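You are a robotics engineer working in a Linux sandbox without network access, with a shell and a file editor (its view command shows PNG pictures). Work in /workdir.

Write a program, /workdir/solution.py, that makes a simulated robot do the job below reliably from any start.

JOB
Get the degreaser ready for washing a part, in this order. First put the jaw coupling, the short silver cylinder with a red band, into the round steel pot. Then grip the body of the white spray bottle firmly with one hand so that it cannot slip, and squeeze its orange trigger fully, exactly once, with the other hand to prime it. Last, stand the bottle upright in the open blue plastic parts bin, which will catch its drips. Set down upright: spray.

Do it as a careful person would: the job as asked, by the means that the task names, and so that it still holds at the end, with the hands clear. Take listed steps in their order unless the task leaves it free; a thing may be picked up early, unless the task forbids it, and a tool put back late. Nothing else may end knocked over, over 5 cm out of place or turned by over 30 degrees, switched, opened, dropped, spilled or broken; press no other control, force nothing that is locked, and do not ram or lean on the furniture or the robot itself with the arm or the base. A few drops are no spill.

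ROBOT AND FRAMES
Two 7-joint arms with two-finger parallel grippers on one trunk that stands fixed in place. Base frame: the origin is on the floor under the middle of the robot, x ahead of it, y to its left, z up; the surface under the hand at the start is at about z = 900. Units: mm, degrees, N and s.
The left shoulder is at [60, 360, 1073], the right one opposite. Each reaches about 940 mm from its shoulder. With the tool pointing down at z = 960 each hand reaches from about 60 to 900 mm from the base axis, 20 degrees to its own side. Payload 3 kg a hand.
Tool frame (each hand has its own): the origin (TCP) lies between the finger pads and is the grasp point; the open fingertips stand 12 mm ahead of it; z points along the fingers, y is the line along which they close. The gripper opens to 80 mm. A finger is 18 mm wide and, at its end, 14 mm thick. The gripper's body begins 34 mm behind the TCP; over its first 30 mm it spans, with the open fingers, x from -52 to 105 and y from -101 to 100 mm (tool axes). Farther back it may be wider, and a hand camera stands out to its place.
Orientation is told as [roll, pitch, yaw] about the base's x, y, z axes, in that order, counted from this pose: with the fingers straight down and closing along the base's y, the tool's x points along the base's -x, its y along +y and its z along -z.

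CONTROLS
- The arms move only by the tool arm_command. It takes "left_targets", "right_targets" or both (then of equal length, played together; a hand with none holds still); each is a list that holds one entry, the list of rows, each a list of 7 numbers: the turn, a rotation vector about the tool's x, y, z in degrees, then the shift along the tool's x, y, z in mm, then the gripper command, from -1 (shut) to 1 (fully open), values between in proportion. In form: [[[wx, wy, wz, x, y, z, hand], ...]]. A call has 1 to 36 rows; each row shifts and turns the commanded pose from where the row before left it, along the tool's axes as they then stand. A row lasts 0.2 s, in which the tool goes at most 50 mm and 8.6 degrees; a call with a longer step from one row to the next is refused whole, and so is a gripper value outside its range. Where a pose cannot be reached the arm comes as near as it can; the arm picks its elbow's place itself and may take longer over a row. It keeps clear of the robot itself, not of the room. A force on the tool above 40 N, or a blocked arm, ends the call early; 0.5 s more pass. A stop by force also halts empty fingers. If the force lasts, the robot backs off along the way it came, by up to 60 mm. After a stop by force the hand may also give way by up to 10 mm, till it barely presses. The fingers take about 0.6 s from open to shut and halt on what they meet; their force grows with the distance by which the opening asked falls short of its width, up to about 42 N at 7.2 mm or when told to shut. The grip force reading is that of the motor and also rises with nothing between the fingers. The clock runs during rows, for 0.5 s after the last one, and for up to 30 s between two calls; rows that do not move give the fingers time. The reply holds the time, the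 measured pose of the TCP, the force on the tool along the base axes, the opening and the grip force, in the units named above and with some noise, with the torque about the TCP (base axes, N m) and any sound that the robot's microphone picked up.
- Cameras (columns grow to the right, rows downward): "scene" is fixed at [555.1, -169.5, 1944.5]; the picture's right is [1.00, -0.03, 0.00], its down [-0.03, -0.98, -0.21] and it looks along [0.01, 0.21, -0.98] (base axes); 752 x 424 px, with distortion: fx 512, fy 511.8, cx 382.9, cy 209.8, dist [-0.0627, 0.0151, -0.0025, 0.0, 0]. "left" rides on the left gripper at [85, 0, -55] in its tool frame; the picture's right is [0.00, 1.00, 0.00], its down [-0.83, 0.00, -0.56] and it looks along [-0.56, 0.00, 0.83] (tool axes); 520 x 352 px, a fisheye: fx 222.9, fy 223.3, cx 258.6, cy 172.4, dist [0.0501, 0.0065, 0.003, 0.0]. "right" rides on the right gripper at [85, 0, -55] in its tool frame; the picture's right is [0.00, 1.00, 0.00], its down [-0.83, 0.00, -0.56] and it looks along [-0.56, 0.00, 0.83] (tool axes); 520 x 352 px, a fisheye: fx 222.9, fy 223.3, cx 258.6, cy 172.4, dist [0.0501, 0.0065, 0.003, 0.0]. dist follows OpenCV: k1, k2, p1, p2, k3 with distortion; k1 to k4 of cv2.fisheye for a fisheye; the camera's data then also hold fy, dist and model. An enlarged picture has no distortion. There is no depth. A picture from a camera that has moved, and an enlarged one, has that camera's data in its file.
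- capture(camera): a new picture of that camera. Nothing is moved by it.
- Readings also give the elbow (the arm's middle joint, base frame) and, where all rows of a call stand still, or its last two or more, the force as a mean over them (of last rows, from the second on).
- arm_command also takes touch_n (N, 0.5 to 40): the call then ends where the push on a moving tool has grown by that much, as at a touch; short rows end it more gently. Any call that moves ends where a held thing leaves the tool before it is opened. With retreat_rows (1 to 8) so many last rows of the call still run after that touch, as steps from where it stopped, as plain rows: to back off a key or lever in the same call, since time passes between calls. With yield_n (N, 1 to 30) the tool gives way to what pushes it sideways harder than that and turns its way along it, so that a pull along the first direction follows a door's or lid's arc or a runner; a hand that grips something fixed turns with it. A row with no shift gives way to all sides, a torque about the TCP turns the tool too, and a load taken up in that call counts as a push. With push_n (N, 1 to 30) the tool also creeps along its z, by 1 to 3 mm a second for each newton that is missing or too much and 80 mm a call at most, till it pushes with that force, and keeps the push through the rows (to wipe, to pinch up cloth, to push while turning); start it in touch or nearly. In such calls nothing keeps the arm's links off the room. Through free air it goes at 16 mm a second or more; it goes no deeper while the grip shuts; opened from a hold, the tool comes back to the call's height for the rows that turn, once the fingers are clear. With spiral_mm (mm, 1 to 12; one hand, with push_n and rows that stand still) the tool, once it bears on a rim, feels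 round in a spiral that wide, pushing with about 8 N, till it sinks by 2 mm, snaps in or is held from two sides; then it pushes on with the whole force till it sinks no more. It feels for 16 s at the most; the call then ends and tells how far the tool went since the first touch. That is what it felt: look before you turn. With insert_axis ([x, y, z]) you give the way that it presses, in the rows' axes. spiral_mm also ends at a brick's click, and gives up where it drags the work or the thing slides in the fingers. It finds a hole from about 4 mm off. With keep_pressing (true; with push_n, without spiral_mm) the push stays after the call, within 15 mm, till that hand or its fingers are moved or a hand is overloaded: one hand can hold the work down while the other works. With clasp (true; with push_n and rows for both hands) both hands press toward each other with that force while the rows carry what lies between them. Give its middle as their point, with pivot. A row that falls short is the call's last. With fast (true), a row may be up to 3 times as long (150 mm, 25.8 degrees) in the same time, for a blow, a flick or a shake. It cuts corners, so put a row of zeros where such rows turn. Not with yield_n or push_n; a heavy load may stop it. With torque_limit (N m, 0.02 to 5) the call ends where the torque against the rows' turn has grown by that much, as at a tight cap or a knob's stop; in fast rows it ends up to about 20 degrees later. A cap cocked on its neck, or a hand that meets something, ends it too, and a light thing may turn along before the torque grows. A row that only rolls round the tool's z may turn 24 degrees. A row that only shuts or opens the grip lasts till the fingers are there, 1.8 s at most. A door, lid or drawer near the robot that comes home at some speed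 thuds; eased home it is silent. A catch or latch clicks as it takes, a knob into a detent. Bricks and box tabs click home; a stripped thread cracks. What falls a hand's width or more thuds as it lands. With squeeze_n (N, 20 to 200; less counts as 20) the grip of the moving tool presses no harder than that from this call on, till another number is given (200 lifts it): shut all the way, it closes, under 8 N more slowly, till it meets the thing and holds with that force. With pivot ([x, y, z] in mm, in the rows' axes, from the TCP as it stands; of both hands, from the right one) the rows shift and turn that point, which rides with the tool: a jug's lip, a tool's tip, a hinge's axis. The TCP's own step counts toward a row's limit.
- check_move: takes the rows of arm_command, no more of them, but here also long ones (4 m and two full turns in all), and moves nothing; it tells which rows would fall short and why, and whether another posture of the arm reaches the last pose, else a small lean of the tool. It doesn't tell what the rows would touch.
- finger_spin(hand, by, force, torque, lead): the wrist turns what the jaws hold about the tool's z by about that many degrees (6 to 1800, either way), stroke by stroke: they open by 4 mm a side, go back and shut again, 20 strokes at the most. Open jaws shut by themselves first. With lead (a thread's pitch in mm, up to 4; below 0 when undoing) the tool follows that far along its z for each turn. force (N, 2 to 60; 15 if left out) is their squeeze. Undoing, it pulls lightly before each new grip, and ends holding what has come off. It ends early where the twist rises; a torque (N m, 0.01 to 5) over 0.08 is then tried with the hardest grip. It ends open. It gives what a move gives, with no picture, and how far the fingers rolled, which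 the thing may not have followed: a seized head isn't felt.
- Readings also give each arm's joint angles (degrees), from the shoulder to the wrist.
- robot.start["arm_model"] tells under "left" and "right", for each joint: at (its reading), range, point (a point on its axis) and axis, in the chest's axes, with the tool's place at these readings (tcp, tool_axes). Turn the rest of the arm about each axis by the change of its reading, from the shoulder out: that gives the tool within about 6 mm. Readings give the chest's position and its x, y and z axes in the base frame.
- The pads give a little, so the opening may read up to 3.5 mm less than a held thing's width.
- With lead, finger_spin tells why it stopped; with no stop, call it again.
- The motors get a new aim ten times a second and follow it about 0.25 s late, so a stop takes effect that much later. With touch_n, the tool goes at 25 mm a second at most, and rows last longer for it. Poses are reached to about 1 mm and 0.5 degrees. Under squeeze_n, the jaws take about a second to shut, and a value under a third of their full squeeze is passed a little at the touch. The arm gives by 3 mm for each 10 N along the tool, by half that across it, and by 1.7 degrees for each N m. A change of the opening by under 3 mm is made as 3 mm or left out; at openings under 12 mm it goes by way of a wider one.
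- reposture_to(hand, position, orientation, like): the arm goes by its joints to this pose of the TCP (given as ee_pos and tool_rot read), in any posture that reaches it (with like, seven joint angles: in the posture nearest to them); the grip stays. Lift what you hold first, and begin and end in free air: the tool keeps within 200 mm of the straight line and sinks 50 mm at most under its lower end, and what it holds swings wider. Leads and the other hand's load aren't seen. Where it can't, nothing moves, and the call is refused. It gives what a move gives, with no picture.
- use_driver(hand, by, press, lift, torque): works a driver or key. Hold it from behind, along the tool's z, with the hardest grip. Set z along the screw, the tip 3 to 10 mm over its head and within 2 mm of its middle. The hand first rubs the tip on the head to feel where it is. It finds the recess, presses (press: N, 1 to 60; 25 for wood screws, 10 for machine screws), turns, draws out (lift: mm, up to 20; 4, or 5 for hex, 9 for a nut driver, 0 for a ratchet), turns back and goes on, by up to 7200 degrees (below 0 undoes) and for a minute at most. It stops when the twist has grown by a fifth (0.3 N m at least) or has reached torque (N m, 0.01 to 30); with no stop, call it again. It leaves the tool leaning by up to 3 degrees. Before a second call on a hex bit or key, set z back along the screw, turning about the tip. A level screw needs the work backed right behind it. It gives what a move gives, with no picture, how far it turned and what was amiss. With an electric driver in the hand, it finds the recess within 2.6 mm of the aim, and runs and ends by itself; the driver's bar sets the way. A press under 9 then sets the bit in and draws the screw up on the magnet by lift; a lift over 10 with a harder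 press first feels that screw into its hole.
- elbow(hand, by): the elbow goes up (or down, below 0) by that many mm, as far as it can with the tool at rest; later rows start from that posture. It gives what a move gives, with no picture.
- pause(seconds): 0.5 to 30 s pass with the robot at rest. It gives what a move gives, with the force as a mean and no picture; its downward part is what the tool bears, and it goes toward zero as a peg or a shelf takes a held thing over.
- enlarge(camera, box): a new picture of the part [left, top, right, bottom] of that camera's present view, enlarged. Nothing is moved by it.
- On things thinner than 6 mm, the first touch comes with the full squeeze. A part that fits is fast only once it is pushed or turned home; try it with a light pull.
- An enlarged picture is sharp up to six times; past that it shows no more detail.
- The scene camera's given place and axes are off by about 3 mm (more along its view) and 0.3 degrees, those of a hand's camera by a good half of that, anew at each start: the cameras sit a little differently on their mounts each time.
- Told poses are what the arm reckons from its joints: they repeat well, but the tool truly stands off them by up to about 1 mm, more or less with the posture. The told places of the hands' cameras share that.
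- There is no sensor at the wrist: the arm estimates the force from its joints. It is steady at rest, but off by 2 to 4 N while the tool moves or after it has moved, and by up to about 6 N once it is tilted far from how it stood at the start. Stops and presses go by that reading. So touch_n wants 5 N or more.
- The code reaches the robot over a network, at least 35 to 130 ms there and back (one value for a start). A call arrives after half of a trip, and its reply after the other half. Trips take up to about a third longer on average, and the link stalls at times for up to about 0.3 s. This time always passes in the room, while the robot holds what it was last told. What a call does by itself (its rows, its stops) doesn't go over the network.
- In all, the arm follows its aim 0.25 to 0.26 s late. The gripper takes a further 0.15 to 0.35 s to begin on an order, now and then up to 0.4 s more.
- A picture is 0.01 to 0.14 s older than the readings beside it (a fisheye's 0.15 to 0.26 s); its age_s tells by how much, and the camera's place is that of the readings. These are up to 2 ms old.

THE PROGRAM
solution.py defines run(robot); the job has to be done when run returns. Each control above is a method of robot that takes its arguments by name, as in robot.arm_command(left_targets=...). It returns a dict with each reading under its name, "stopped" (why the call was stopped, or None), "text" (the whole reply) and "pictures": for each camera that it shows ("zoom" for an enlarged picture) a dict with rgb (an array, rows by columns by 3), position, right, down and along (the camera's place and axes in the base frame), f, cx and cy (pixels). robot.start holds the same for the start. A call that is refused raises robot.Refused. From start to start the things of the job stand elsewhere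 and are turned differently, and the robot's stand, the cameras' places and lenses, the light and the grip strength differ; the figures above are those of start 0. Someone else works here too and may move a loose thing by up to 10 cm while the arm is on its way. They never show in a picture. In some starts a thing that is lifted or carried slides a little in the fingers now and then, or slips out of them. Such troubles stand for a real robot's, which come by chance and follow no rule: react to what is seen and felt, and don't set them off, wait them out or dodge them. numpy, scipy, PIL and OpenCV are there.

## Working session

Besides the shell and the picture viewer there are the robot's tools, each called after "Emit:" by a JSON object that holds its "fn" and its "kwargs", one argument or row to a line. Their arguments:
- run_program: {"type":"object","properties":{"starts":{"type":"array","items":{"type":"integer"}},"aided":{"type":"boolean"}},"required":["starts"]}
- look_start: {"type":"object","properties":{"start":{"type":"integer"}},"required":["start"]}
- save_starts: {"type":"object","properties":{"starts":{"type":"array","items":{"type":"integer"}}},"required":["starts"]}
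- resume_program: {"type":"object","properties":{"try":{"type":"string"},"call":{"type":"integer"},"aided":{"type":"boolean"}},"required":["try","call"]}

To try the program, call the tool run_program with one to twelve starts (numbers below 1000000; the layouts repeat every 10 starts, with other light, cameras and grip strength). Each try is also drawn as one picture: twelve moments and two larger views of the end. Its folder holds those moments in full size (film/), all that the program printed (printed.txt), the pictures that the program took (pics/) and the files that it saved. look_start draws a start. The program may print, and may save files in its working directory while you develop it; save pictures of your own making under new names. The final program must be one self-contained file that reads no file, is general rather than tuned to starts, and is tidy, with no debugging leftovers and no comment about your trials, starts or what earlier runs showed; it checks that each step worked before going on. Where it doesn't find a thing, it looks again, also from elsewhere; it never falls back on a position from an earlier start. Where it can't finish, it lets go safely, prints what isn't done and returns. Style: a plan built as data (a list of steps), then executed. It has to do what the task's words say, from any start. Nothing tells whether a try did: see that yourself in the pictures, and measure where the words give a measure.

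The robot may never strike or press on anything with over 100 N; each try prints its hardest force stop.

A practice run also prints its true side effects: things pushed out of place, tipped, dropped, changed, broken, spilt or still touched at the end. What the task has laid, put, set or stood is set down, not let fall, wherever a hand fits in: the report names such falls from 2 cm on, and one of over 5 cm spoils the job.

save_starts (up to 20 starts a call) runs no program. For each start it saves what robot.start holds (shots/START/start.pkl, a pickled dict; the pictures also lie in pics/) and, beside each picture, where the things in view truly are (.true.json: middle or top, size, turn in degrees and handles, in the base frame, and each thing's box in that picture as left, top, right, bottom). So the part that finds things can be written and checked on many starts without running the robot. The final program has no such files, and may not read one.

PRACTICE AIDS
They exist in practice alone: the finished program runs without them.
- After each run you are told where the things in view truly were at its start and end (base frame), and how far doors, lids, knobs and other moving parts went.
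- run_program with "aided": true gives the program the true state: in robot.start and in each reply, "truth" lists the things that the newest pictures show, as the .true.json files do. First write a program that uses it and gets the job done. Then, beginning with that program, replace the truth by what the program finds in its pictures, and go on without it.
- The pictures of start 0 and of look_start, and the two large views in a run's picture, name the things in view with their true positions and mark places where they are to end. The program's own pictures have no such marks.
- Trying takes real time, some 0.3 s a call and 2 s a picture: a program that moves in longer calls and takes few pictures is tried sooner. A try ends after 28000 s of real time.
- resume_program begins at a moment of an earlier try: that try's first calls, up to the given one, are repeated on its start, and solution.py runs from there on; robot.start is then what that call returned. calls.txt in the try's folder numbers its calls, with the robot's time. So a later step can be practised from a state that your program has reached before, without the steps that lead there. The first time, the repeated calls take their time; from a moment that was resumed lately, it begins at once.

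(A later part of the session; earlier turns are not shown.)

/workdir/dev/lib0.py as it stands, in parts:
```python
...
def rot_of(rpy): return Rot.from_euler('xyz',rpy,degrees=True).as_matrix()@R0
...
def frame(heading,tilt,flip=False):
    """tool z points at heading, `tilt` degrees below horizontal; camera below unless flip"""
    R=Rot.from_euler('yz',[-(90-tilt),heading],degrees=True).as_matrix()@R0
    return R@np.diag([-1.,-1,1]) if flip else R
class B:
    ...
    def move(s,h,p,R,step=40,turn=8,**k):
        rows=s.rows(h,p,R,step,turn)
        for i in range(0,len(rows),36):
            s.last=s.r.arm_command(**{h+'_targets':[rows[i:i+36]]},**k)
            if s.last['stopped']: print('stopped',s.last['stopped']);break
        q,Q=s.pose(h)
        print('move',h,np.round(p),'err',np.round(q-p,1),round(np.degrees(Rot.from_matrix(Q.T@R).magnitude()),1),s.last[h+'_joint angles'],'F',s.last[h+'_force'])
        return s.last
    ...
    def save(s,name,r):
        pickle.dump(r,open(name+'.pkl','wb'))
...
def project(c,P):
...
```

Emit:
{"fn": "run_program", "kwargs": {
  "starts": [0],
  "aided": true
}}

```text
start 0: the program ran to its end; ended at 14 s after 14 calls; force stops 0; side effects: none; picture: runs/003_start0/film.png
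truly, at the start (base frame, mm): jaw coupling middle [775.0, -229.0, 928.0], turned 113.0 degrees; oil pot middle [574.0, 49.0, 940.0], turned -29.0 degrees; degreaser spray middle [752.0, 116.0, 1035.0], turned 1.0 degrees; degreaser spray trigger middle [715.0, 115.0, 1125.0], turned to -0.0 degrees (shut 0.0, open 20.0); blue parts bin top [635.0, 256.0, 904.0], turned -98.0 degrees; blue parts bin middle [635.0, 256.0, 945.0], turned -98.0 degrees; belt pulley middle [591.0, -320.0, 915.0], turned -93.0 degrees; sponge middle [420.0, -220.0, 916.0]; housing blank middle [400.0, 220.0, 915.0], turned -93.0 degrees; housing blank middle [400.0, 100.0, 915.0], turned -86.0 degrees; housing blank middle [400.0, -20.0, 915.0], turned -79.0 degrees; bow shackle middle [520.0, -506.0, 910.0], turned -86.0 degrees
truly, at the end (base frame, mm): jaw coupling middle [775.0, -229.0, 928.0], turned 113.0 degrees; oil pot middle [574.0, 49.0, 940.0], turned -29.0 degrees; degreaser spray middle [752.0, 116.0, 1035.0], turned 1.0 degrees; degreaser spray trigger middle [715.0, 115.0, 1125.0], turned to -0.0 degrees (shut 0.0, open 20.0); blue parts bin top [635.0, 256.0, 904.0], turned -98.0 degrees; housing blank middle [400.0, 100.0, 915.0], turned -86.0 degrees; blue parts bin middle [635.0, 256.0, 945.0], turned -98.0 degrees; housing blank middle [400.0, 220.0, 915.0], turned -93.0 degrees; housing blank middle [400.0, -20.0, 915.0], turned -79.0 degrees; sponge middle [420.0, -220.0, 916.0]
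truly, parts that move: degreaser spray trigger turns from 0 (shut) to 20 (open) degrees: -0 at the start, -0 to -0 on the way, -0 at the end
]
left_force: [-1.4, 0.1, 0.2]
left_wrist_torque: [-0.14, -0.09, 0.1]
left_grip_width: 80.1
left_grasp_force: 0.1
left_joint angles: [4.0, 3.4, 4.1, 96.3, -0.2, 80.3, 8.1]
left_elbow: [160.1, 347.1, 1384.0]
right_ee_pos: [699.1, -149.4, 1249.5]
right_tool_rot: [0.1, -30.0, 89.9]
right_force: [-0.1, -2.3, 0.2]
right_wrist_torque: [0.2, -0.16, 0.02]
right_grip_width: 80.1
right_grasp_force: 0.1
right_joint angles: [5.9, 17.8, 5.1, 73.6, 28.1, 83.5, -81.2]
right_elbow: [233.0, -335.1, 1349.0]
right joints allow a turn about the tool's z of: [200.0, -130.0]
chest position: [-0.2, -0.1, 1073.0]
chest axes: [[1.0, 0.0, 0.0001], [0.0, 1.0, 0.0], [-0.0001, 0.0, 1.0]] []
move right [ 752 -120 1130] err [ 0.6 -0.4  0.5] 0.3 [-0.9, 28.5, 11.1, 81.7, 54.4, 70.5, -101.3] F [1.5, -2.8, -0.6]
taken
2.16 times; it has an f, cx and cy of its own {'position': array([ 753.6, -213.7, 1090.1]), 'right': array([-1.0e+00, -9.0e-04, -3.2e-03]), 'down': array([-0.0032, -0.0084,  1.    ]), 'along': array([-9.0e-04,  1.0e+00,  8.4e-03]), 'f': 481.8, 'cx': 258.6, 'cy': 369.8, 'age_s': 0.182, 'rgb': (520, 520, 3)}
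taken
4.47 times; it has an f, cx and cy of its own {'position': array([ 753.3, -213.5, 1090.9]), 'right': array([-1.0e+00, -7.0e-04, -3.9e-03]), 'down': array([-0.0039, -0.0087,  1.    ]), 'along': array([-8.0e-04,  1.0e+00,  8.7e-03]), 'f': 997.1, 'cx': 257.9, 'cy': 141.3, 'age_s': 0.166, 'rgb': (520, 520, 3)}
move right [ 752 -120 1250] err [0.9 0.6 0.4] 0.2 [8.4, 35.8, 5.2, 45.9, 26.0, 91.4, -75.3] F [-0.1, -1.6, 0.3]
move right [ 500  -50 1250] err [0.3 0.1 0.1] 0.3 [15.5, -19.1, 21.4, 120.0, -13.5, 54.2, 43.1] F [-0.5, 0.6, -2.1]
move left [ 550  450 1300] err [-0.1 -0.4  0.3] 0.2 [-4.3, -9.0, -5.5, 95.0, -0.7, 93.9, -9.9] F [0.1, -1.7, -0.1]
move right [ 530  116 1150] err [-0.9  0.5  0. ] 0.3 [13.0, 8.0, 41.4, 111.1, -72.7, 49.0, 97.6] F [0.8, -0.4, -2.5]
taken
2.10 times; it has an f, cx and cy of its own {'position': array([ 436.1,  116.6, 1110.9]), 'right': array([-0.0018,  1.    , -0.0029]), 'down': array([9.0e-04, 2.9e-03, 1.0e+00]), 'along': array([ 1.0e+00,  1.8e-03, -9.0e-04]), 'f': 468.4, 'cx': 261.6, 'cy': 406.4, 'age_s': 0.184, 'rgb': (520, 520, 3)}
taken
4.52 times; it has an f, cx and cy of its own {'position': array([ 436.4,  116. , 1110.8]), 'right': array([-0.0021,  1.    , -0.0024]), 'down': array([8.0e-04, 2.4e-03, 1.0e+00]), 'along': array([ 1.0e+00,  2.1e-03, -8.0e-04]), 'f': 1007.6, 'cx': 267.8, 'cy': 193.8, 'age_s': 0.168, 'rgb': (520, 520, 3)}
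```

```bash
cd /workdir; ls -R runs/003_start0; cat runs/003_start0/calls.txt; head -c 3000 runs/003_start0/printed.txt; python3 -c "
import pickle,numpy as np
from PIL import Image
ims=[pickle.load(open(f'runs/003_start0/{n}.pkl','rb'))['zoom']['rgb'] for n in 'abcd']
Image.fromarray(np.vstack([np.hstack(ims[:2]),np.hstack(ims[2:])])).resize((1560,1560),Image.LANCZOS).save('/tmp/v.png')
"
```

```text
runs/003_start0:
a.pkl
b.pkl
c.pkl
calls.txt
d.pkl
film
film.png
pics
printed.txt
solution.py

runs/003_start0/film:
00_0s.png
01_0s.png
02_7s.png
03_7s.png
04_7s.png
05_7s.png
06_12s.png
07_12s.png
08_12s.png
09_12s.png
10_14s.png
11_14s.png

runs/003_start0/pics:
000_left.json
000_left.png
000_right.json
000_right.png
000_scene.json
000_scene.png
003_right.json
003_right.png
004_zoom.json
004_zoom.png
005_right.json
005_right.png
006_zoom.json
006_zoom.png
013_right.json
013_right.png
014_zoom.json
014_zoom.png
015_right.json
015_right.png
016_zoom.json
016_zoom.png
1 3.0 s arm_command
2 4.4 s arm_command
3 4.5 s capture
4 4.5 s enlarge
5 4.6 s capture
6 4.7 s enlarge
7 6.8 s arm_command
8 10.6 s arm_command
9 12.4 s arm_command
10 13.9 s arm_command
11 14.0 s capture
12 14.0 s enlarge
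13 14.1 s capture
14 14.2 s enlarge
<class 'list'> [{'name': 'jaw coupling', 'centre': [775.0, -229.0, 928.0], 'size': [52.0, 52.0, 56.0], 'yaw': 113.0, 'tilt': 0, 'foot_top_z': [900.0, 956.0]}, {'name': 'oil pot', 'centre': [574.0, 49.0, 940.0], 'size': [98.0, 93.0, 80.0], 'yaw': -29.0, 'tilt': 0, 'foot_top_z': [900.0, 980.0]}, {'name': 'degreaser spray', 'centre': [752.0, 116.0, 1035.0], 'size': [111.0, 58.0, 270.0], 'yaw': 1.0, 'tilt': 0, 'foot_top_z': [900.0, 1170.0]}, {'name': 'degreaser spray trigger', 'centre': [715.0, 115.0, 1125.0], 'handles': [[708.0, 115.0, 1120.0]], 'moves': 'turns', 'axis': [0.02, -1.0, 0.0], 'pivot': [719.0, 115.0, 1148.0], 'now': -0.0, 'shut_open': [0.0, 20.0]}, {'name': 'blue parts bin', 'top': [635.0, 256.0, 904.0], 'size': [120.0, 170.0], 'yaw': -98.0}, {'name': 'blue parts bin', 'centre': [635.0, 256.0, 945.0], 'size': [140.0, 200.0, 90.0], 'yaw': -98.0, 'tilt': 0, 'foot_top_z': [900.0, 990.0]}, {'name': 'belt pulley', 'centre': [591.0, -320.0, 915.0], 'size': [84.0, 84.0, 30.0], 'yaw': -93.0, 'tilt': 0, 'foot_top_z': [900.0, 930.0]}, {'name': 'sponge', 'centre': [420.0, -220.0, 916.0], 'corners': [[450.0, -265.0, 903.0], [450.0, -175.0, 903.0], [390.0, -175.0, 903.0], [390.0, -265.0, 929.0]], 'top_z': 932.0}, {'name': 'housing blank', 'centre': [400.0, 220.0, 915.0], 'size': [60.0, 60.0, 30.0], 'yaw': -93.0, 'tilt': 0, 'foot_top_z': [900.0, 930.0]}, {'name': 'housing blank', 'centre': [400.0, 100.0, 915.0], 'size': [60.0, 60.0, 30.0], 'yaw': -86.0, 'tilt': 0, 'foot_top_z': [900.0, 930.0]}, {'name': 'housing blank', 'centre': [400.0, -20.0, 915.0], 'size': [60.0, 60.0, 30.0], 'yaw': -79.0, 'tilt': 0, 'foot_top_z': [900.0, 930.0]}, {'name': 'bow shackle', 'centre': [520.0, -506.0, 910.0], 'size': [104.0, 77.0, 23.0], 'yaw': -86.0, 'tilt':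 3, 'foot_top_z': [895.0, 924.0]}]
['Refused', 'start']
move right [ 700 -150 1250] err [-0.9  0.6 -0.5] 0.1 [5.9, 17.8, 5.1, 73.6, 28.1, 83.5, -81.2] F [-0.1, -2.3, 0.2]
time_s: 3.0
left_ee_pos: [635.7, 279.3, 1194.1]
left_tool_rot: [0.0, -0.1, 0.0]
left_force: [-1.4, 0.1, 0.2]
left_wrist_torque: [-0.14, -0.09, 0.1]
left_grip_width: 80.1
left_grasp_force: 0.1
left_joint angles: [4.0, 3.4, 4.1, 96.3, -0.2, 80.3, 8.1]
left_elbow: [160.1, 347.1, 1384.0]
right_ee_pos: [699.1, -149.4, 1249.5]
right_tool_rot: [0.1, -30.0, 89.9]
right_force: [-0.1, -2.3, 0.2]
right_wrist_torque: [0.2, -0.16, 0.02]
right_grip_width: 80.1
right_grasp_force: 0.1
right_joint angles: [5.9, 17.8, 5.1, 73.6, 28.1, 83.5, -81.2]
right_elbow: [233.0, -335.1, 1349.0]
right joints allow a turn about the tool's z of: [200.0, -130.0]
chest position: [-0.2, -0.1, 1073.0]
chest axes: [[1.0, 0.0, 0.0001], [0.0, 1.0, 0.0], [-0.0001, 0.0, 1.0]] []
move right [ 752 -120 1130] err [ 0.6 -0.4  0.5] 0.3 [-0.9, 28.5, 11.1, 81.7, 54.4, 70.5, -101.3] F [1.5, -2.8, -0.6]
taken
2.16 times; it has an f, cx and cy of its own {'position': array([ 753.6, -213.7, 1090.1]), 'right': array([-1.0e+00, -9.0e-04, -3.2e-03]), 'down': array([-0.0032, -0.0084,  1.    ]), 'alon
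```

View /tmp/v.png

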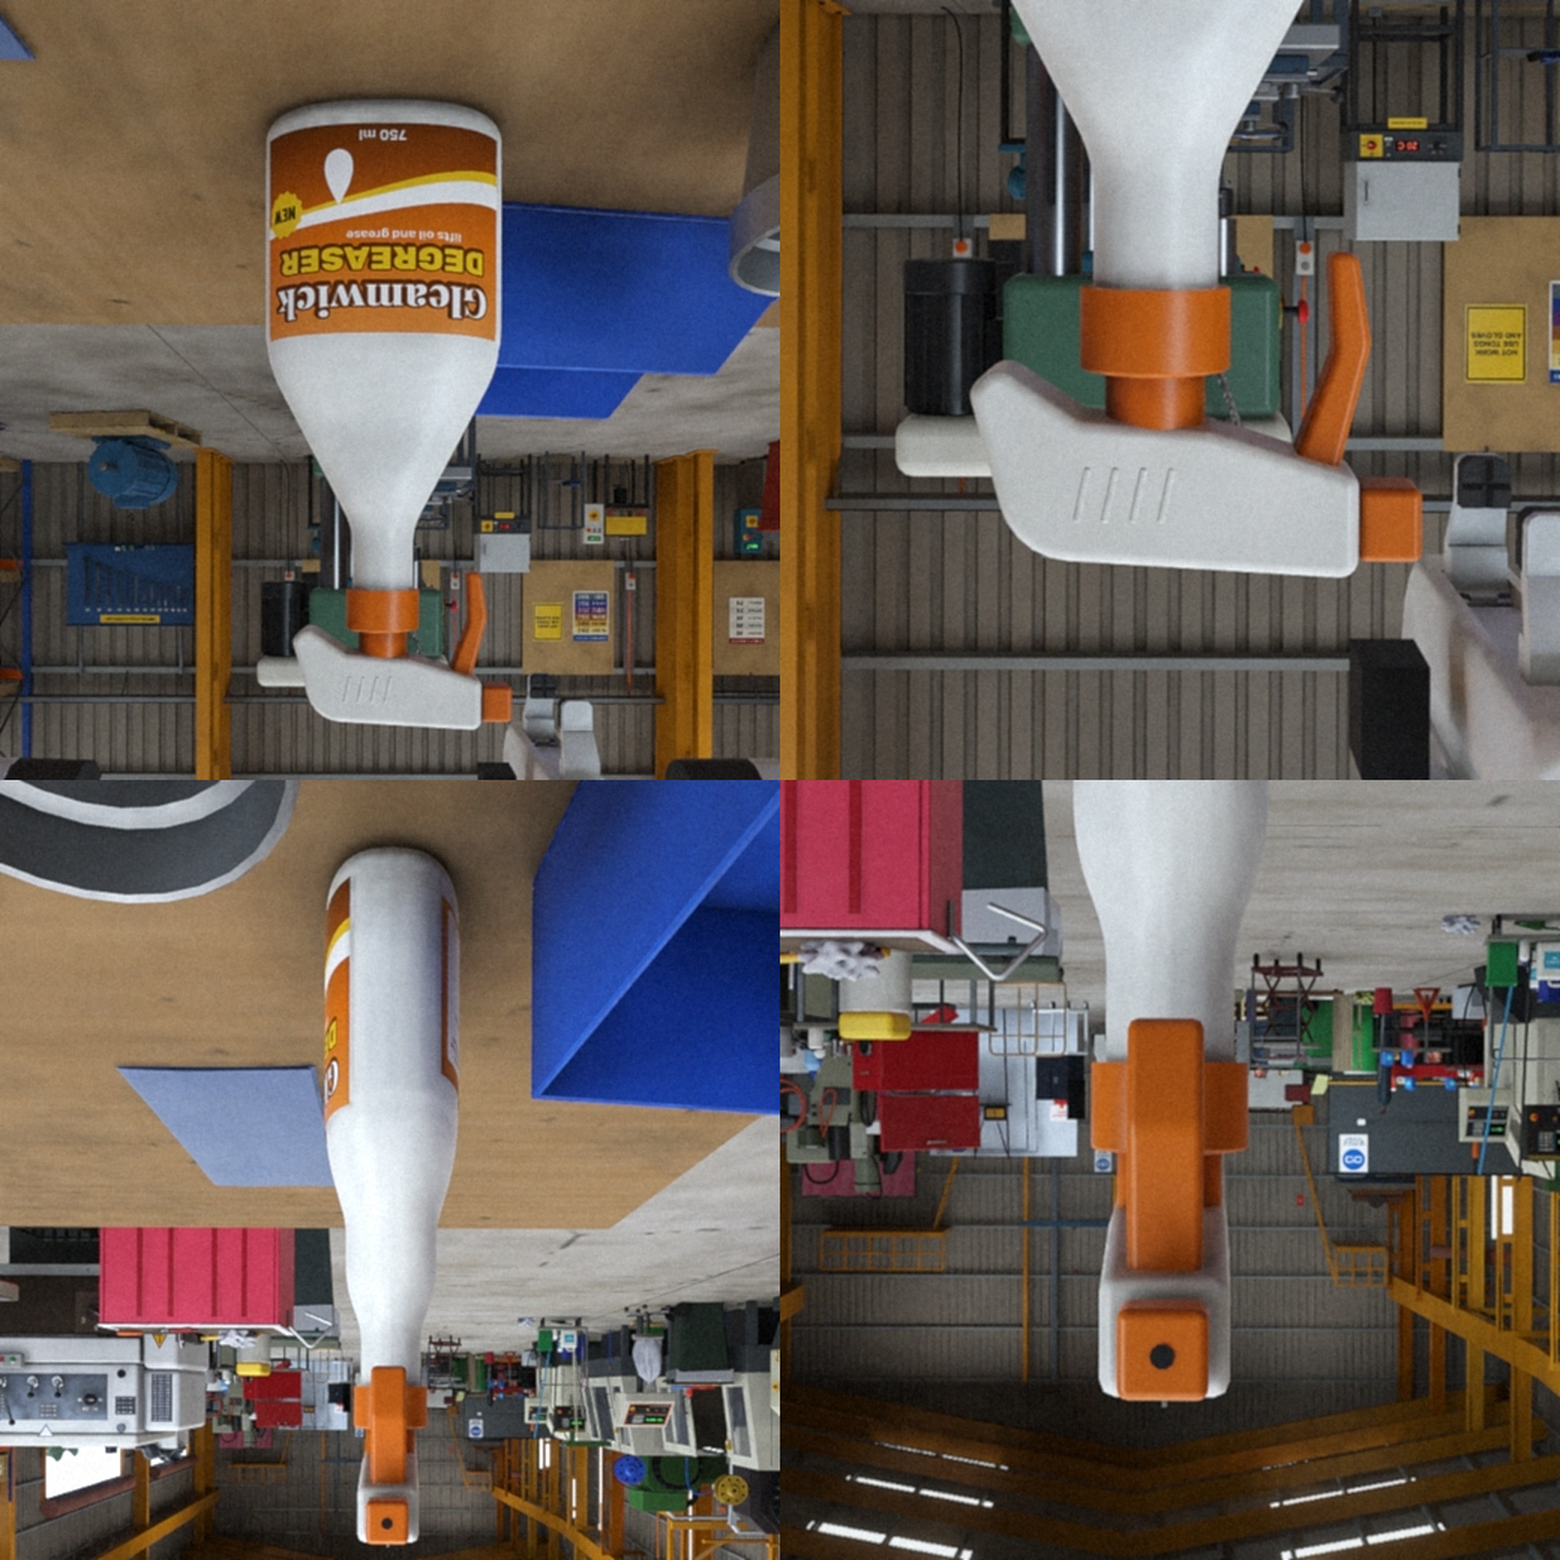

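View /workdir/runs/003_start0/film.png

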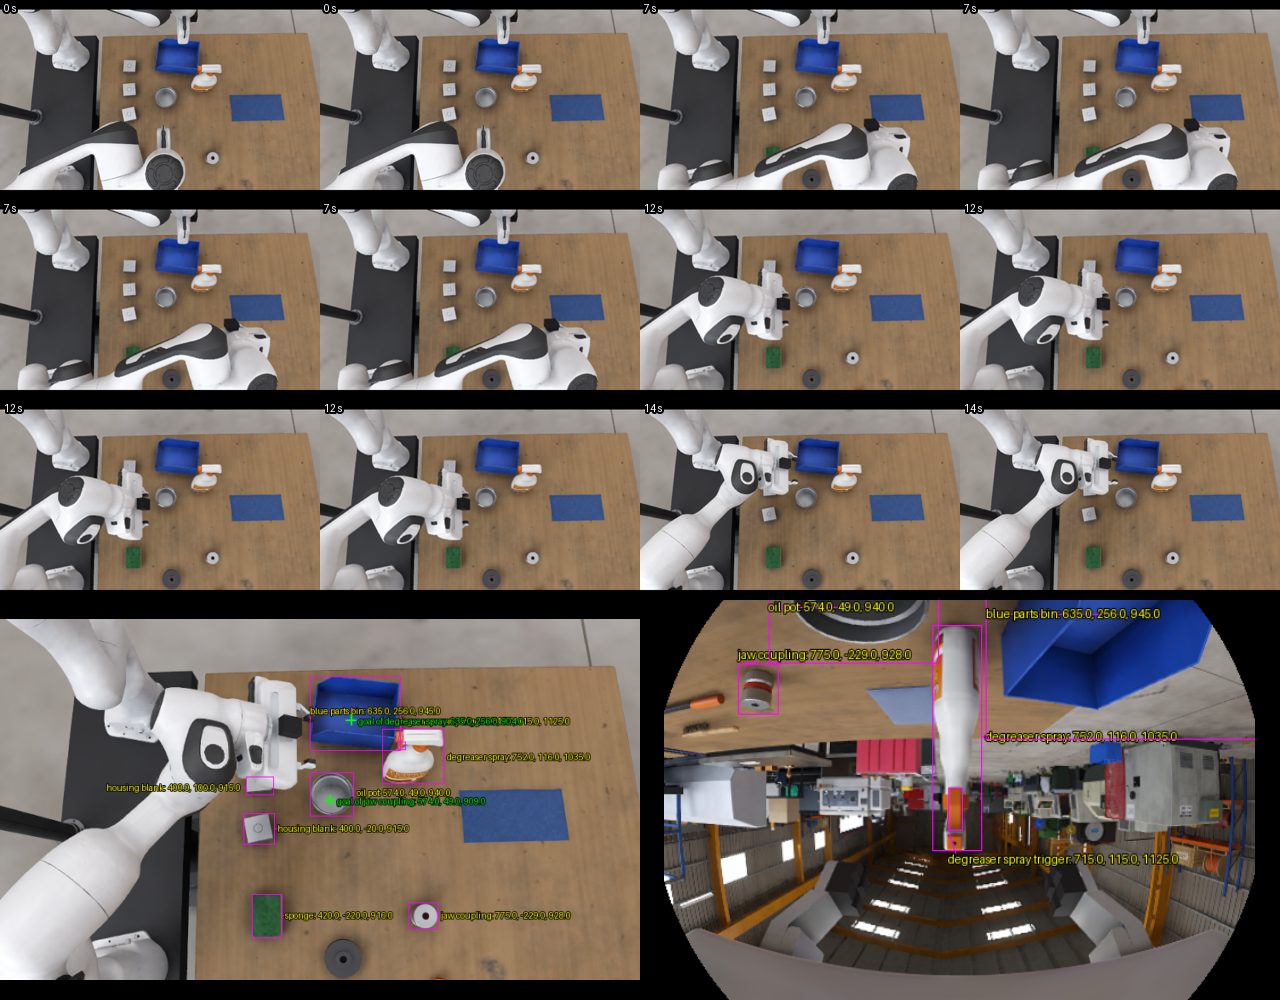

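```bash
cd /workdir; cat > dev/rect.py <<'E'
import sys; sys.path.insert(0,'dev')
from lib0 import *
import cv2
def rect(cam,o,ex,ey,xr,yr,s=4,grid=10):
    xs=np.arange(xr[0],xr[1],1/s); ys=np.arange(yr[1],yr[0],-1/s)
    X,Y=np.meshgrid(xs,ys)
    P=o+X[...,None]*np.array(ex)+Y[...,None]*np.array(ey)
    uv=project(cam,P.reshape(-1,3)).reshape(*X.shape,2).astype(np.float32)
    im=cv2.remap(cam['rgb'],uv[...,0],uv[...,1],cv2.INTER_CUBIC)
    if grid:
        ov=im.copy()
        for x in range(int(np.ceil(xr[0]/grid)*grid),int(xr[1]),grid):
            u=int((x-xr[0])*s); cv2.line(ov,(u,0),(u,im.shape[0]),(0,255,0),1)
        for y in range(int(np.ceil(yr[0]/grid)*grid),int(yr[1]),grid):
            v=int((yr[1]-y)*s); cv2.line(ov,(0,v),(im.shape[1],v),(0,255,0),1)
        im=cv2.addWeighted(im,.65,ov,.35,0)
        for x in range(int(np.ceil(xr[0]/grid)*grid),int(xr[1]),grid):
            cv2.putText(im,str(x),(int((x-xr[0])*s)-8,12),0,.35,(255,255,0),1)
        for y in range(int(np.ceil(yr[0]/grid)*grid),int(yr[1]),grid):
            cv2.putText(im,str(y),(0,int((yr[1]-y)*s)+4),0,.4,(255,255,0),1)
    return im
if __name__=='__main__':
    L=lambda n:pickle.load(open(f'runs/003_start0/{n}.pkl','rb'))['zoom']
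    o=np.array([752,116,900.]); a=np.radians(181); ex=[np.cos(a),np.sin(a),0]; ey=[-np.sin(a),np.cos(a),0]
    i1=rect(L('a'),o,ex,[0,0,1],(-70,70),(-10,280)); i2=rect(L('c'),o,ey,[0,0,1],(-50,50),(-10,280))
    i3=rect(L('b'),o,ex,[0,0,1],(-65,70),(135,280),s=8)
    cv2.imwrite('/tmp/v.png',np.hstack([i1,i2,i3])[...,::-1])
E
python3 dev/rect.py
```

```text
(no output)
```

View /tmp/v.png

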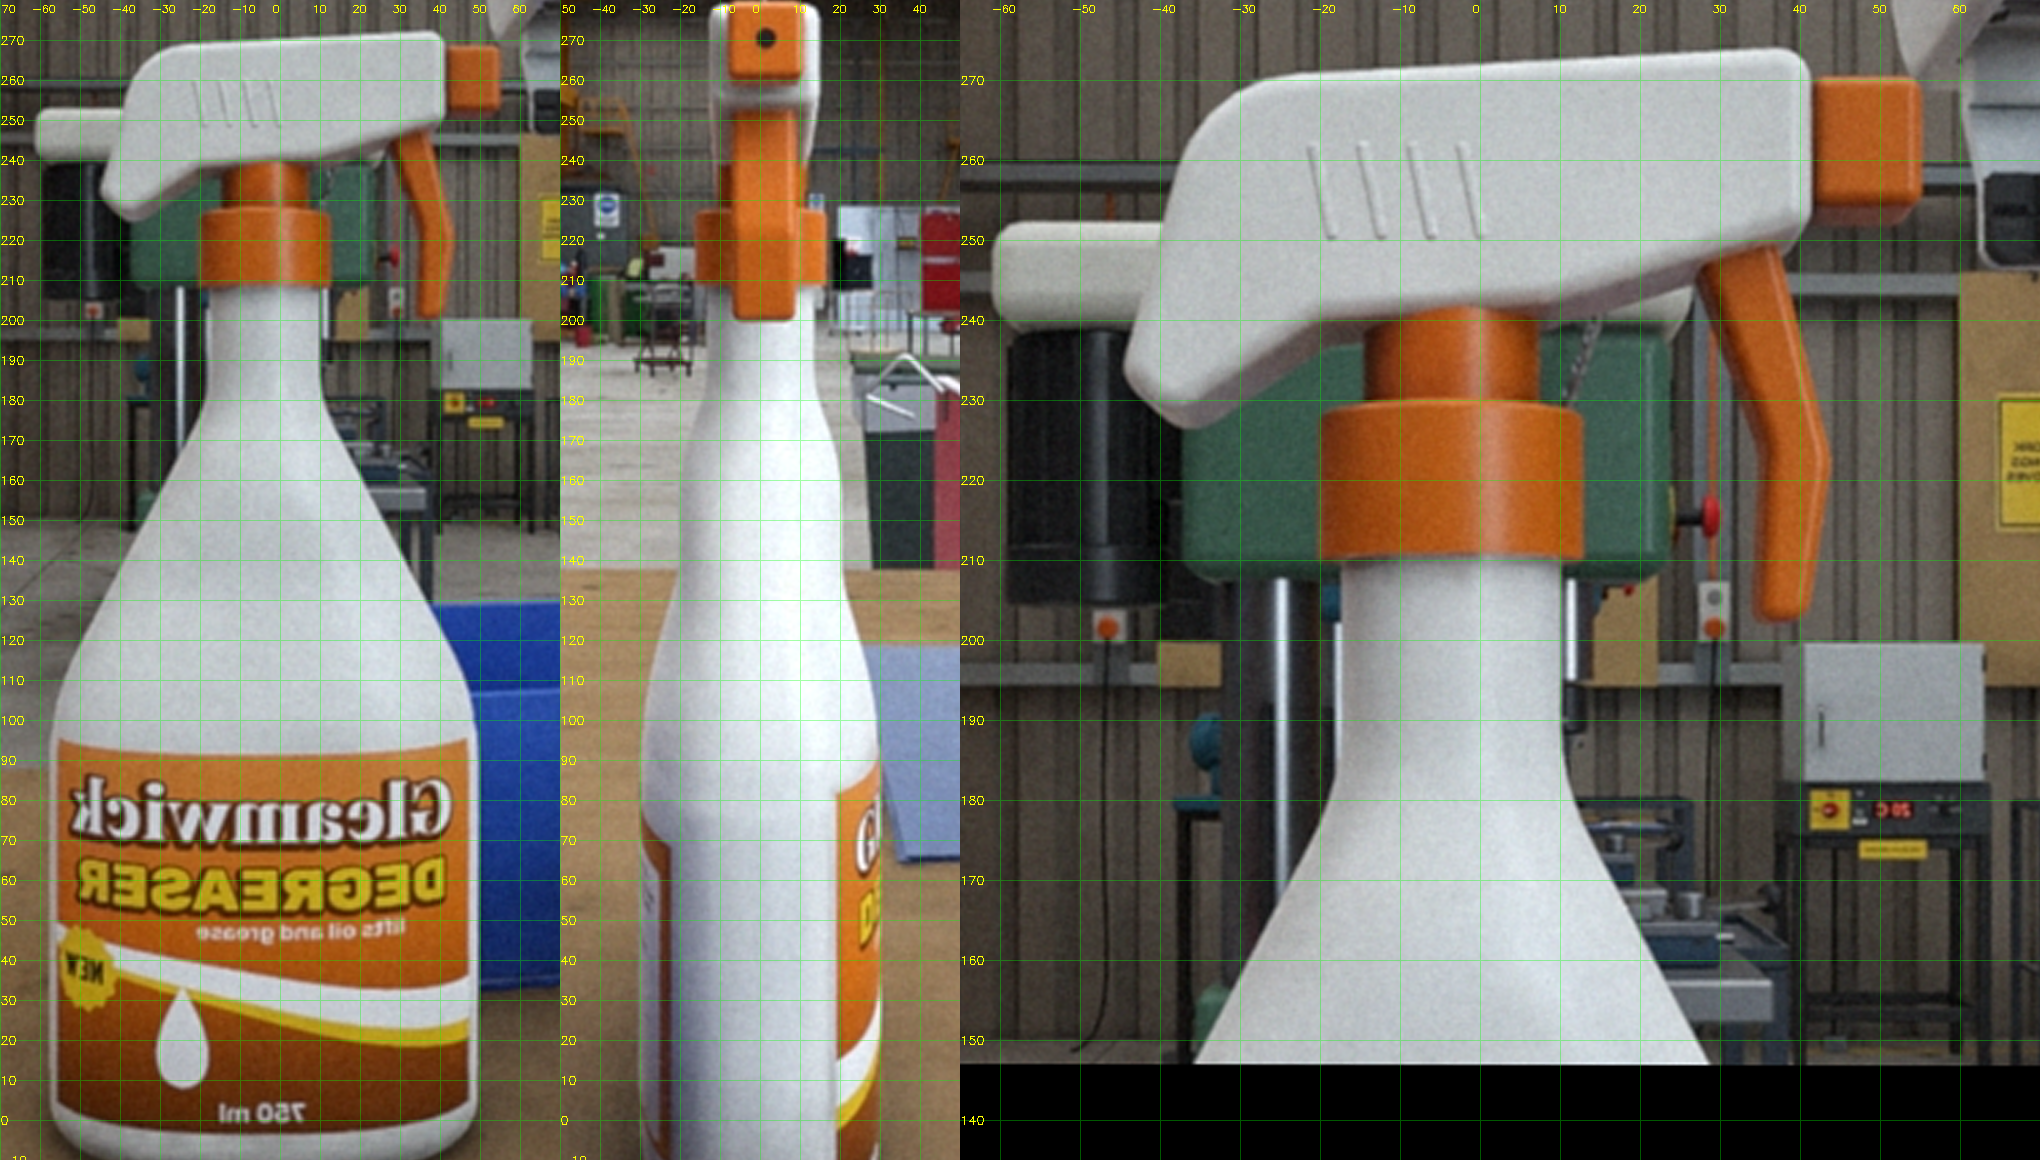

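```bash
cd /workdir; cat > dev/e2.py <<'E'
def run(robot):
    b=B(robot)
    def shot(h,name,P,half):
        b.last=robot.pause(seconds=0.6)
        r=robot.capture(camera=h); cam=r['pictures'][h]
        u=project(cam,P)[0]
        box=[max(0,u[0]-half[0]),max(0,u[1]-half[1]),min(520,u[0]+half[0]),min(352,u[1]+half[1])]
        z=robot.enlarge(camera=h,box=[int(v) for v in box])
        b.save(name,{'full':cam,'zoom':z['pictures']['zoom'],'state':{k:v for k,v in b.last.items() if k!='pictures'}})
    b.move('left',[500,200,1250],frame(0,90))
    b.move('right',[500,-250,1330],frame(90,34))
    shot('right','a',[500,200,1300],(55,55))
    shot('right','a2',[500,200,1260],(25,25))
    b.move('left',[500,200,1250],frame(-90,90))
    shot('right','b',[500,200,1300],(55,55))
    shot('right','b2',[500,200,1260],(30,30))
    b.move('left',[500,400,1250],frame(0,90))
    b.move('right',[500,-100,1250],frame(0,90))
    b.move('right',[560,49,1060],frame(0,90))
    shot('right','pot1',[574,49,960],(75,75))
    b.move('right',[560,-100,1100],frame(0,90))
    b.move('right',[574,-130,1030],frame(90,50))
    shot('right','pot2',[574,49,945],(65,65))
    b.move('right',[574,-130,1100],frame(90,70))
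    b.move('right',[600,-229,1100],frame(0,70))
    b.move('right',[650,-229,1020],frame(0,50))
    shot('right','cp1',[775,-229,930],(45,45))
    b.move('right',[775,-229,1060],frame(0,90))
    shot('right','cp2',[775,-229,930],(45,45))
    b.move('left',[680,256,1200],frame(0,90))
    shot('left','bin',[635,256,940],(100,100))
E
cat dev/lib0.py dev/e2.py > solution.py
```

```text
(no output)
```

Emit:
{"fn": "run_program", "kwargs": {
  "starts": [0],
  "aided": true
}}

```text
start 0: the program ran to its end; ended at 41 s after 40 calls; force stops 0; side effects: none; picture: runs/004_start0/film.png
truly, at the start (base frame, mm): jaw coupling middle [775.0, -229.0, 928.0], turned 113.0 degrees; oil pot middle [574.0, 49.0, 940.0], turned -29.0 degrees; degreaser spray middle [752.0, 116.0, 1035.0], turned 1.0 degrees; degreaser spray trigger middle [715.0, 115.0, 1125.0], turned to -0.0 degrees (shut 0.0, open 20.0); blue parts bin top [635.0, 256.0, 904.0], turned -98.0 degrees; blue parts bin middle [635.0, 256.0, 945.0], turned -98.0 degrees; belt pulley middle [591.0, -320.0, 915.0], turned -93.0 degrees; sponge middle [420.0, -220.0, 916.0]; housing blank middle [400.0, 220.0, 915.0], turned -93.0 degrees; housing blank middle [400.0, 100.0, 915.0], turned -86.0 degrees; housing blank middle [400.0, -20.0, 915.0], turned -79.0 degrees; bow shackle middle [520.0, -506.0, 910.0], turned -86.0 degrees
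truly, at the end (base frame, mm): jaw coupling middle [775.0, -229.0, 928.0], turned 113.0 degrees; oil pot middle [574.0, 49.0, 940.0], turned -29.0 degrees; degreaser spray middle [752.0, 116.0, 1035.0], turned 1.0 degrees; degreaser spray trigger middle [715.0, 115.0, 1125.0], turned to -0.0 degrees (shut 0.0, open 20.0); blue parts bin top [635.0, 256.0, 904.0], turned -98.0 degrees; belt pulley middle [591.0, -320.0, 915.0], turned -93.0 degrees; blue parts bin middle [635.0, 256.0, 945.0], turned -98.0 degrees; hand file middle [800.0, -500.0, 911.0], turned -93.0 degrees; shop rag middle [1020.0, 6.0, 901.0], its own corners [[889.0, 66.0, 901.0], [889.0, 63.0, 903.0], [1149.0, 62.0, 903.0], [1150.0, 64.0, 901.0]], 52% lying open; sponge middle [420.0, -220.0, 916.0]; housing blank middle [400.0, 220.0, 915.0], turned -93.0 degrees; housing blank middle [400.0, 100.0, 915.0], turned -86.0 degrees
truly, parts that move: degreaser spray trigger turns from 0 (shut) to 20 (open) degrees: -0 at the start, -0 to -0 on the way, -0 at the end
move left [ 500  200 1250] err [-0.2  0.1 -0.4] 0.2 [8.8, -16.6, 9.5, 110.1, 2.6, 86.1, 17.7] F [-1.8, -0.3, -1.7]
move right [ 500 -250 1330] err [-1.2  0.1  0.2] 0.2 [27.4, -24.0, -27.5, 115.2, 45.2, 85.9, -91.7] F [0.2, -2.0, -0.4]
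move left [ 500  200 1250] err [ 0.1  0.  -0.4] 0.3 [19.1, -16.1, 0.8, 109.8, 0.2, 86.3, -70.5] F [-0.1, -0.2, -0.1]
move left [ 500  400 1250] err [-0.7  0.1 -0.2] 0.3 [-1.3, -21.0, -3.2, 114.5, -1.2, 86.2, -4.0] F [-0.3, -1.1, -1.6]
move right [ 500 -100 1250] err [0.2 0.9 1. ] 0.1 [9.2, -9.0, 19.4, 101.8, 3.0, 86.7, 28.3] F [-0.7, -0.1, 1.1]
move right [ 560   49 1060] err [-0.8  1.   0.2] 0.1 [18.0, 19.1, 24.5, 96.5, -8.6, 66.2, 44.7] F [-1.2, -0.5, 1.5]
move right [ 560 -100 1100] err [-0.2 -0.2 -0.5] 0.3 [7.6, 1.4, 20.0, 112.6, -0.3, 65.8, 27.6] F [0.4, 0.2, 0.1]
move right [ 574 -130 1030] err [ 0.9 -0.6  0.6] 0.2 [5.3, 2.7, 10.1, 126.4, 51.2, 51.8, -107.8] F [0.7, -1.7, 0.6]
move right [ 574 -130 1100] err [-0.8  0.3  0.5] 0.4 [7.3, -2.0, 11.8, 118.9, 22.3, 58.3, -81.8] F [-0.5, -1.4, 0.0]
move right [ 600 -229 1100] err [-0.2 -0.4 -1.1] 0.4 [-4.5, -9.2, 18.5, 130.7, -2.7, 38.3, 16.0] F [0.2, -0.7, -0.5]
move right [ 650 -229 1020] err [ 0.9  0.7 -0.2] 0.4 [-9.2, 5.4, 16.6, 131.9, -59.8, 6.7, 64.2] F [0.5, -1.3, -0.9]
move right [ 775 -229 1060] err [0.  1.  0.7] 0.5 [-7.5, 36.9, 26.4, 70.4, -15.7, 76.1, 17.7] F [-0.8, -0.3, 0.7]
move left [ 680  256 1200] err [ 0.  -0.7  0. ] 0.1 [5.4, 12.7, 4.8, 83.1, -1.1, 84.1, 10.3] F [0.0, -0.2, -2.5]
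```

```bash
cd /workdir; cat > /tmp/r2.py <<'E'
import sys; sys.path.insert(0,'dev')
from rect import *
L=lambda n:pickle.load(open(f'runs/004_start0/{n}.pkl','rb'))
ims=[]
for n,ax in(('a',0),('b',1)):
    d=L(n); s=d['state']; p=np.array(s['left_ee_pos']); R=rot_of(s['left_tool_rot'])
    ims.append(rect(d['zoom'],p,R[:,ax],-R[:,2],(-120,120),(-30,170),s=4))
cv2.imwrite('/tmp/v.png',np.hstack(ims)[...,::-1])
ims=[cv2.resize(L(n)['zoom']['rgb'],(640,640))[::-1,::-1] for n in ['pot1','pot2','cp1','cp2','bin','b2']]
cv2.imwrite('/tmp/v2.png',np.vstack([np.hstack(ims[:3]),np.hstack(ims[3:])])[...,::-1])
E
python3 /tmp/r2.py
```

```text
(no output)
```

View /tmp/v.png

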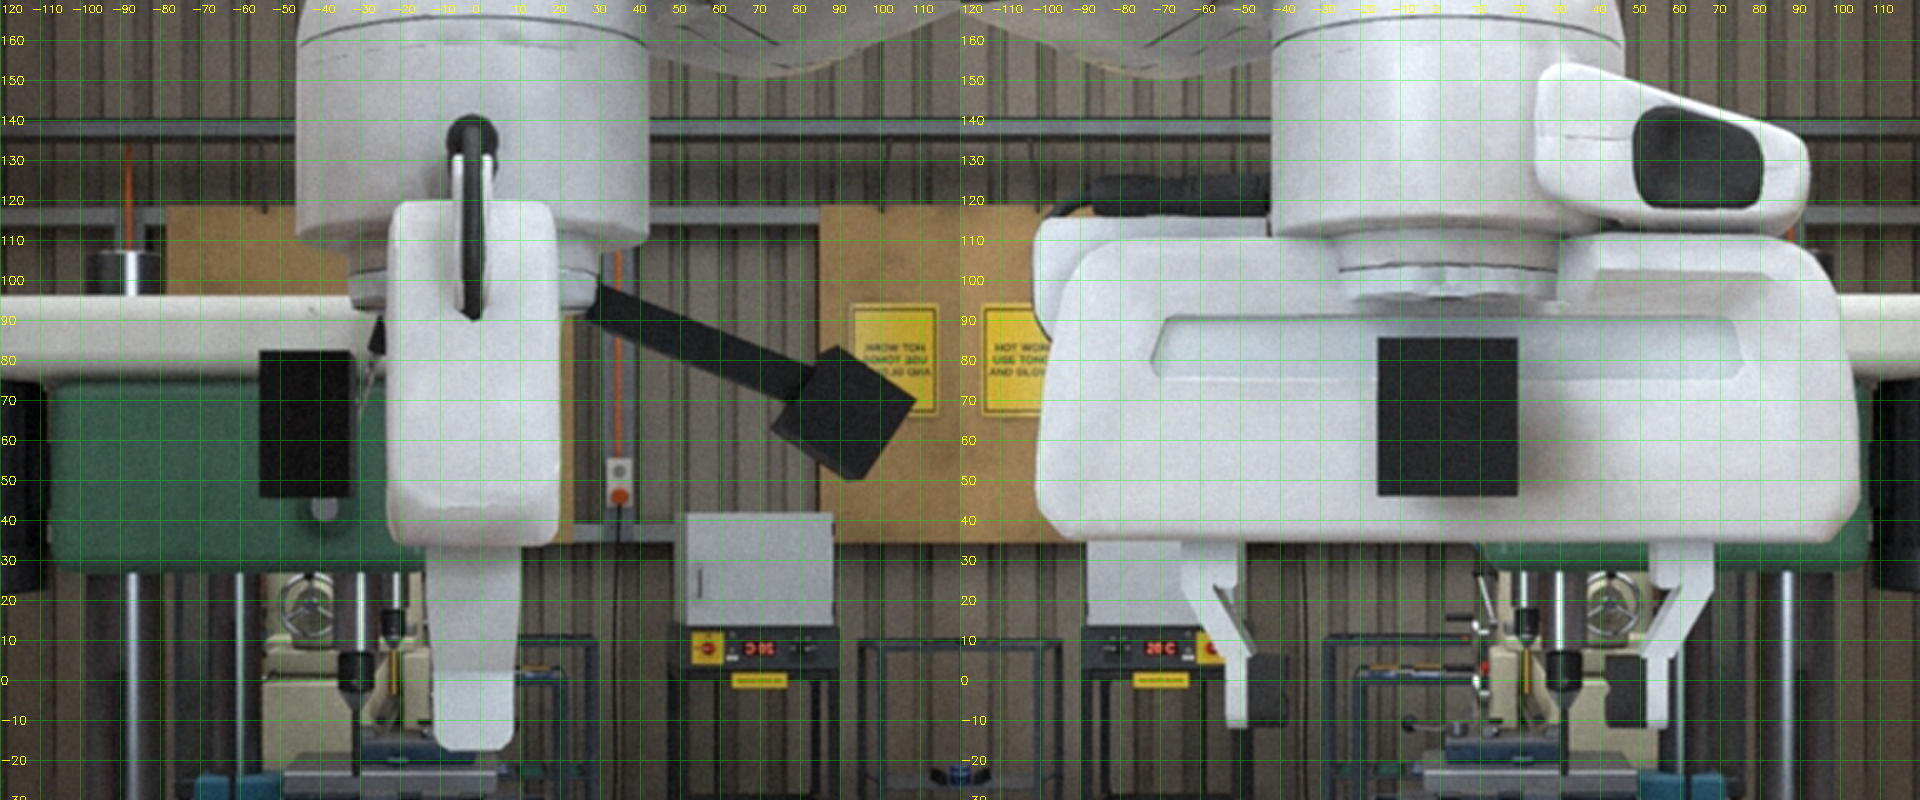

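View /tmp/v2.png

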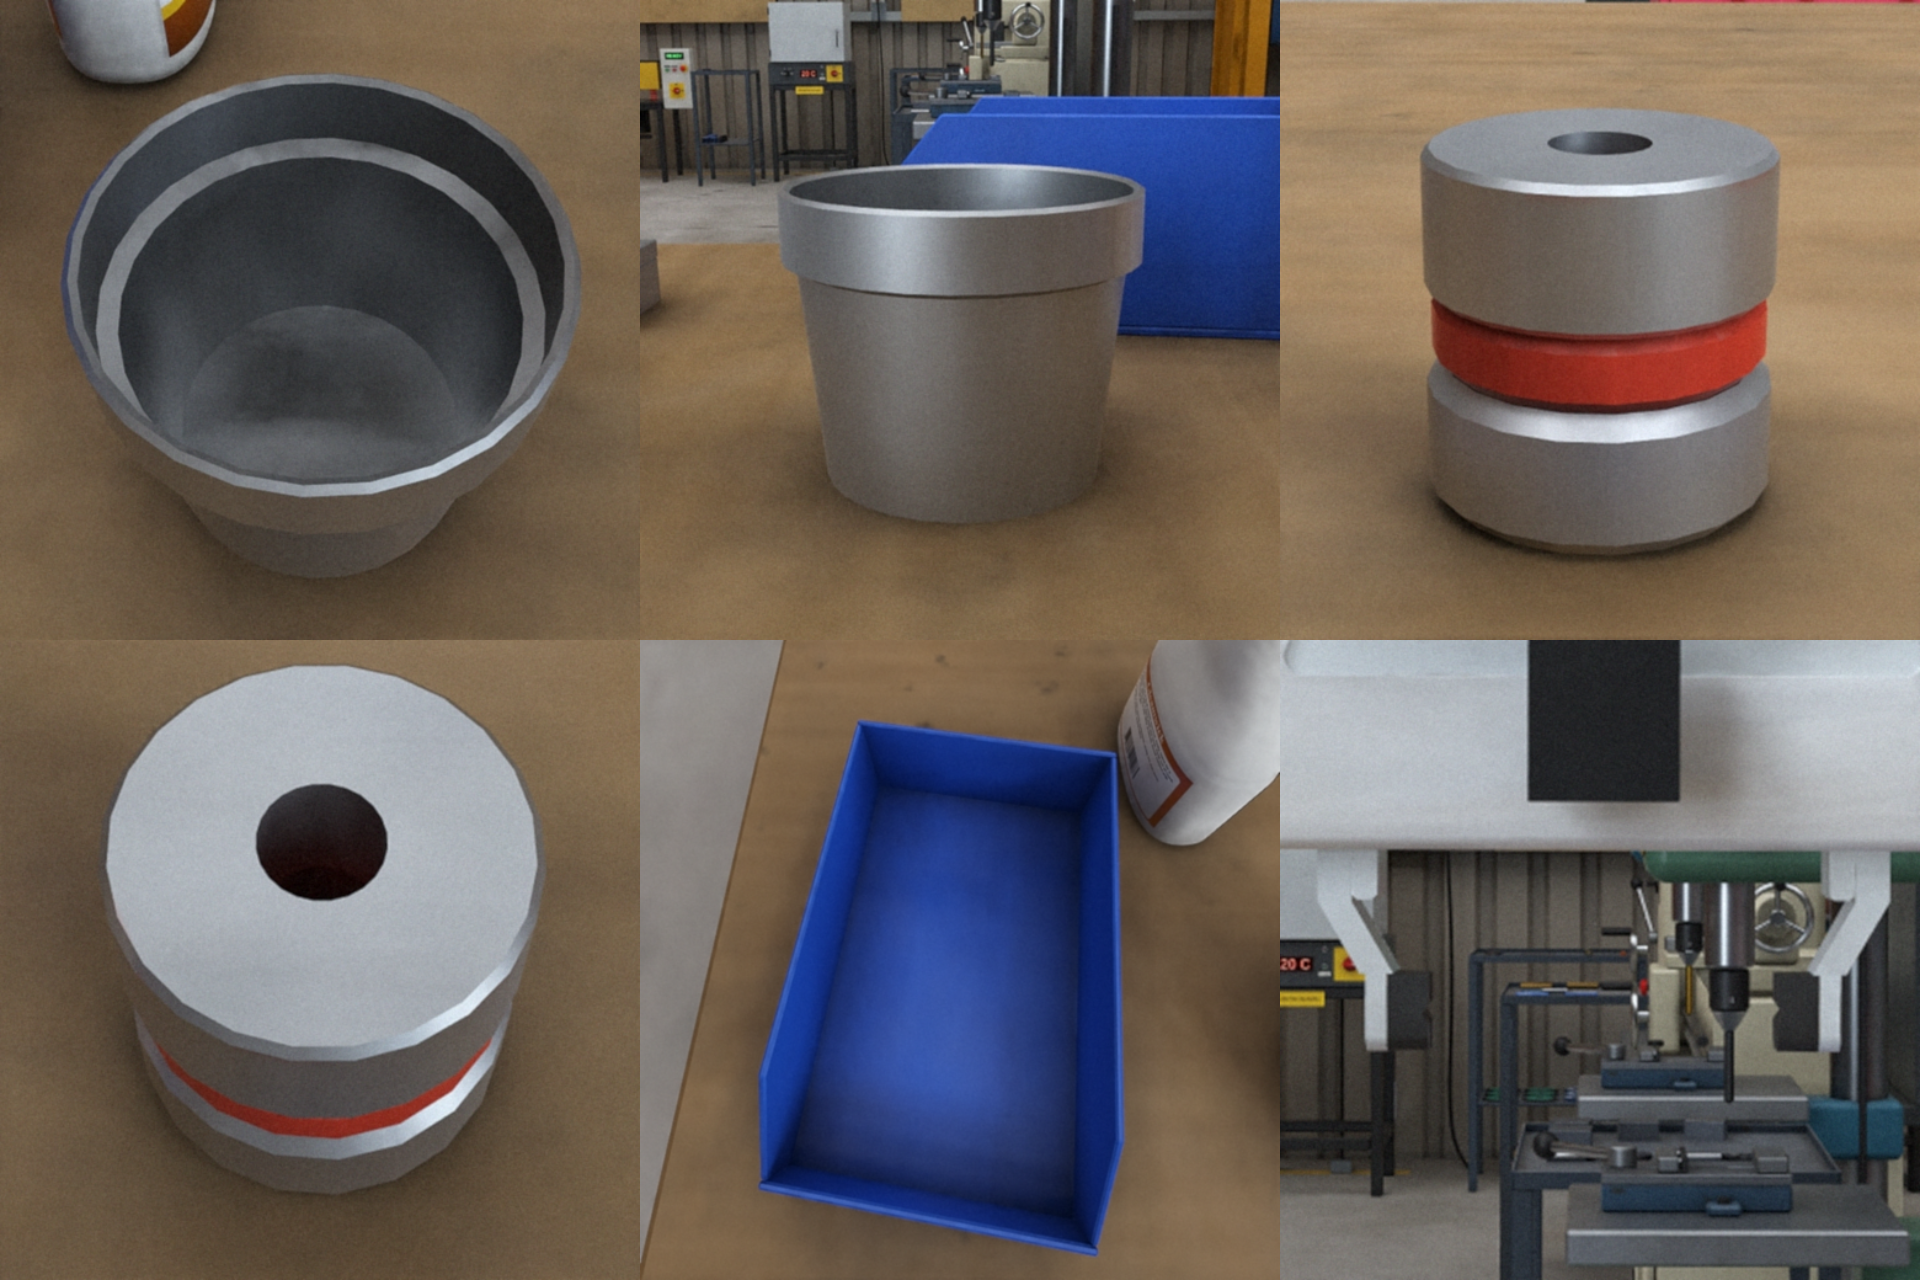

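```bash
cd /workdir; cat > /tmp/r3.py <<'E'
import sys; sys.path.insert(0,'dev')
from rect import *
L=lambda n:pickle.load(open(f'runs/004_start0/{n}.pkl','rb'))
i1=rect(L('pot2')['zoom'],np.array([574,49,900.]),[1,0,0],[0,0,1],(-60,60),(-15,100),s=7)
i2=rect(L('cp1')['zoom'],np.array([775,-229,900.]),[0,1,0],[0,0,1],(-40,40),(-15,100),s=7)
top=np.hstack([i1,i2])
ims=[rect(L('pot1')['zoom'],np.array([574,49,z]),[1,0,0],[0,1,0],(-60,60),(-60,60),s=5) for z in (980,962.,905)]
b=np.hstack(ims)
top=np.pad(top,((0,0),(0,b.shape[1]-top.shape[1]),(0,0)))
cv2.imwrite('/tmp/v.png',np.vstack([top,b])[...,::-1])
a=np.radians(-98); ex=[np.cos(a),np.sin(a),0]; ey=[-np.sin(a),np.cos(a),0]
ims=[rect(L('bin')['zoom'],np.array([635,256,z]),ex,ey,(-90,90),(-120,120),s=3.5) for z in (990,950.,904)]
cv2.imwrite('/tmp/v2.png',np.hstack(ims)[...,::-1])
E
python3 /tmp/r3.py
```

```text
(no output)
```

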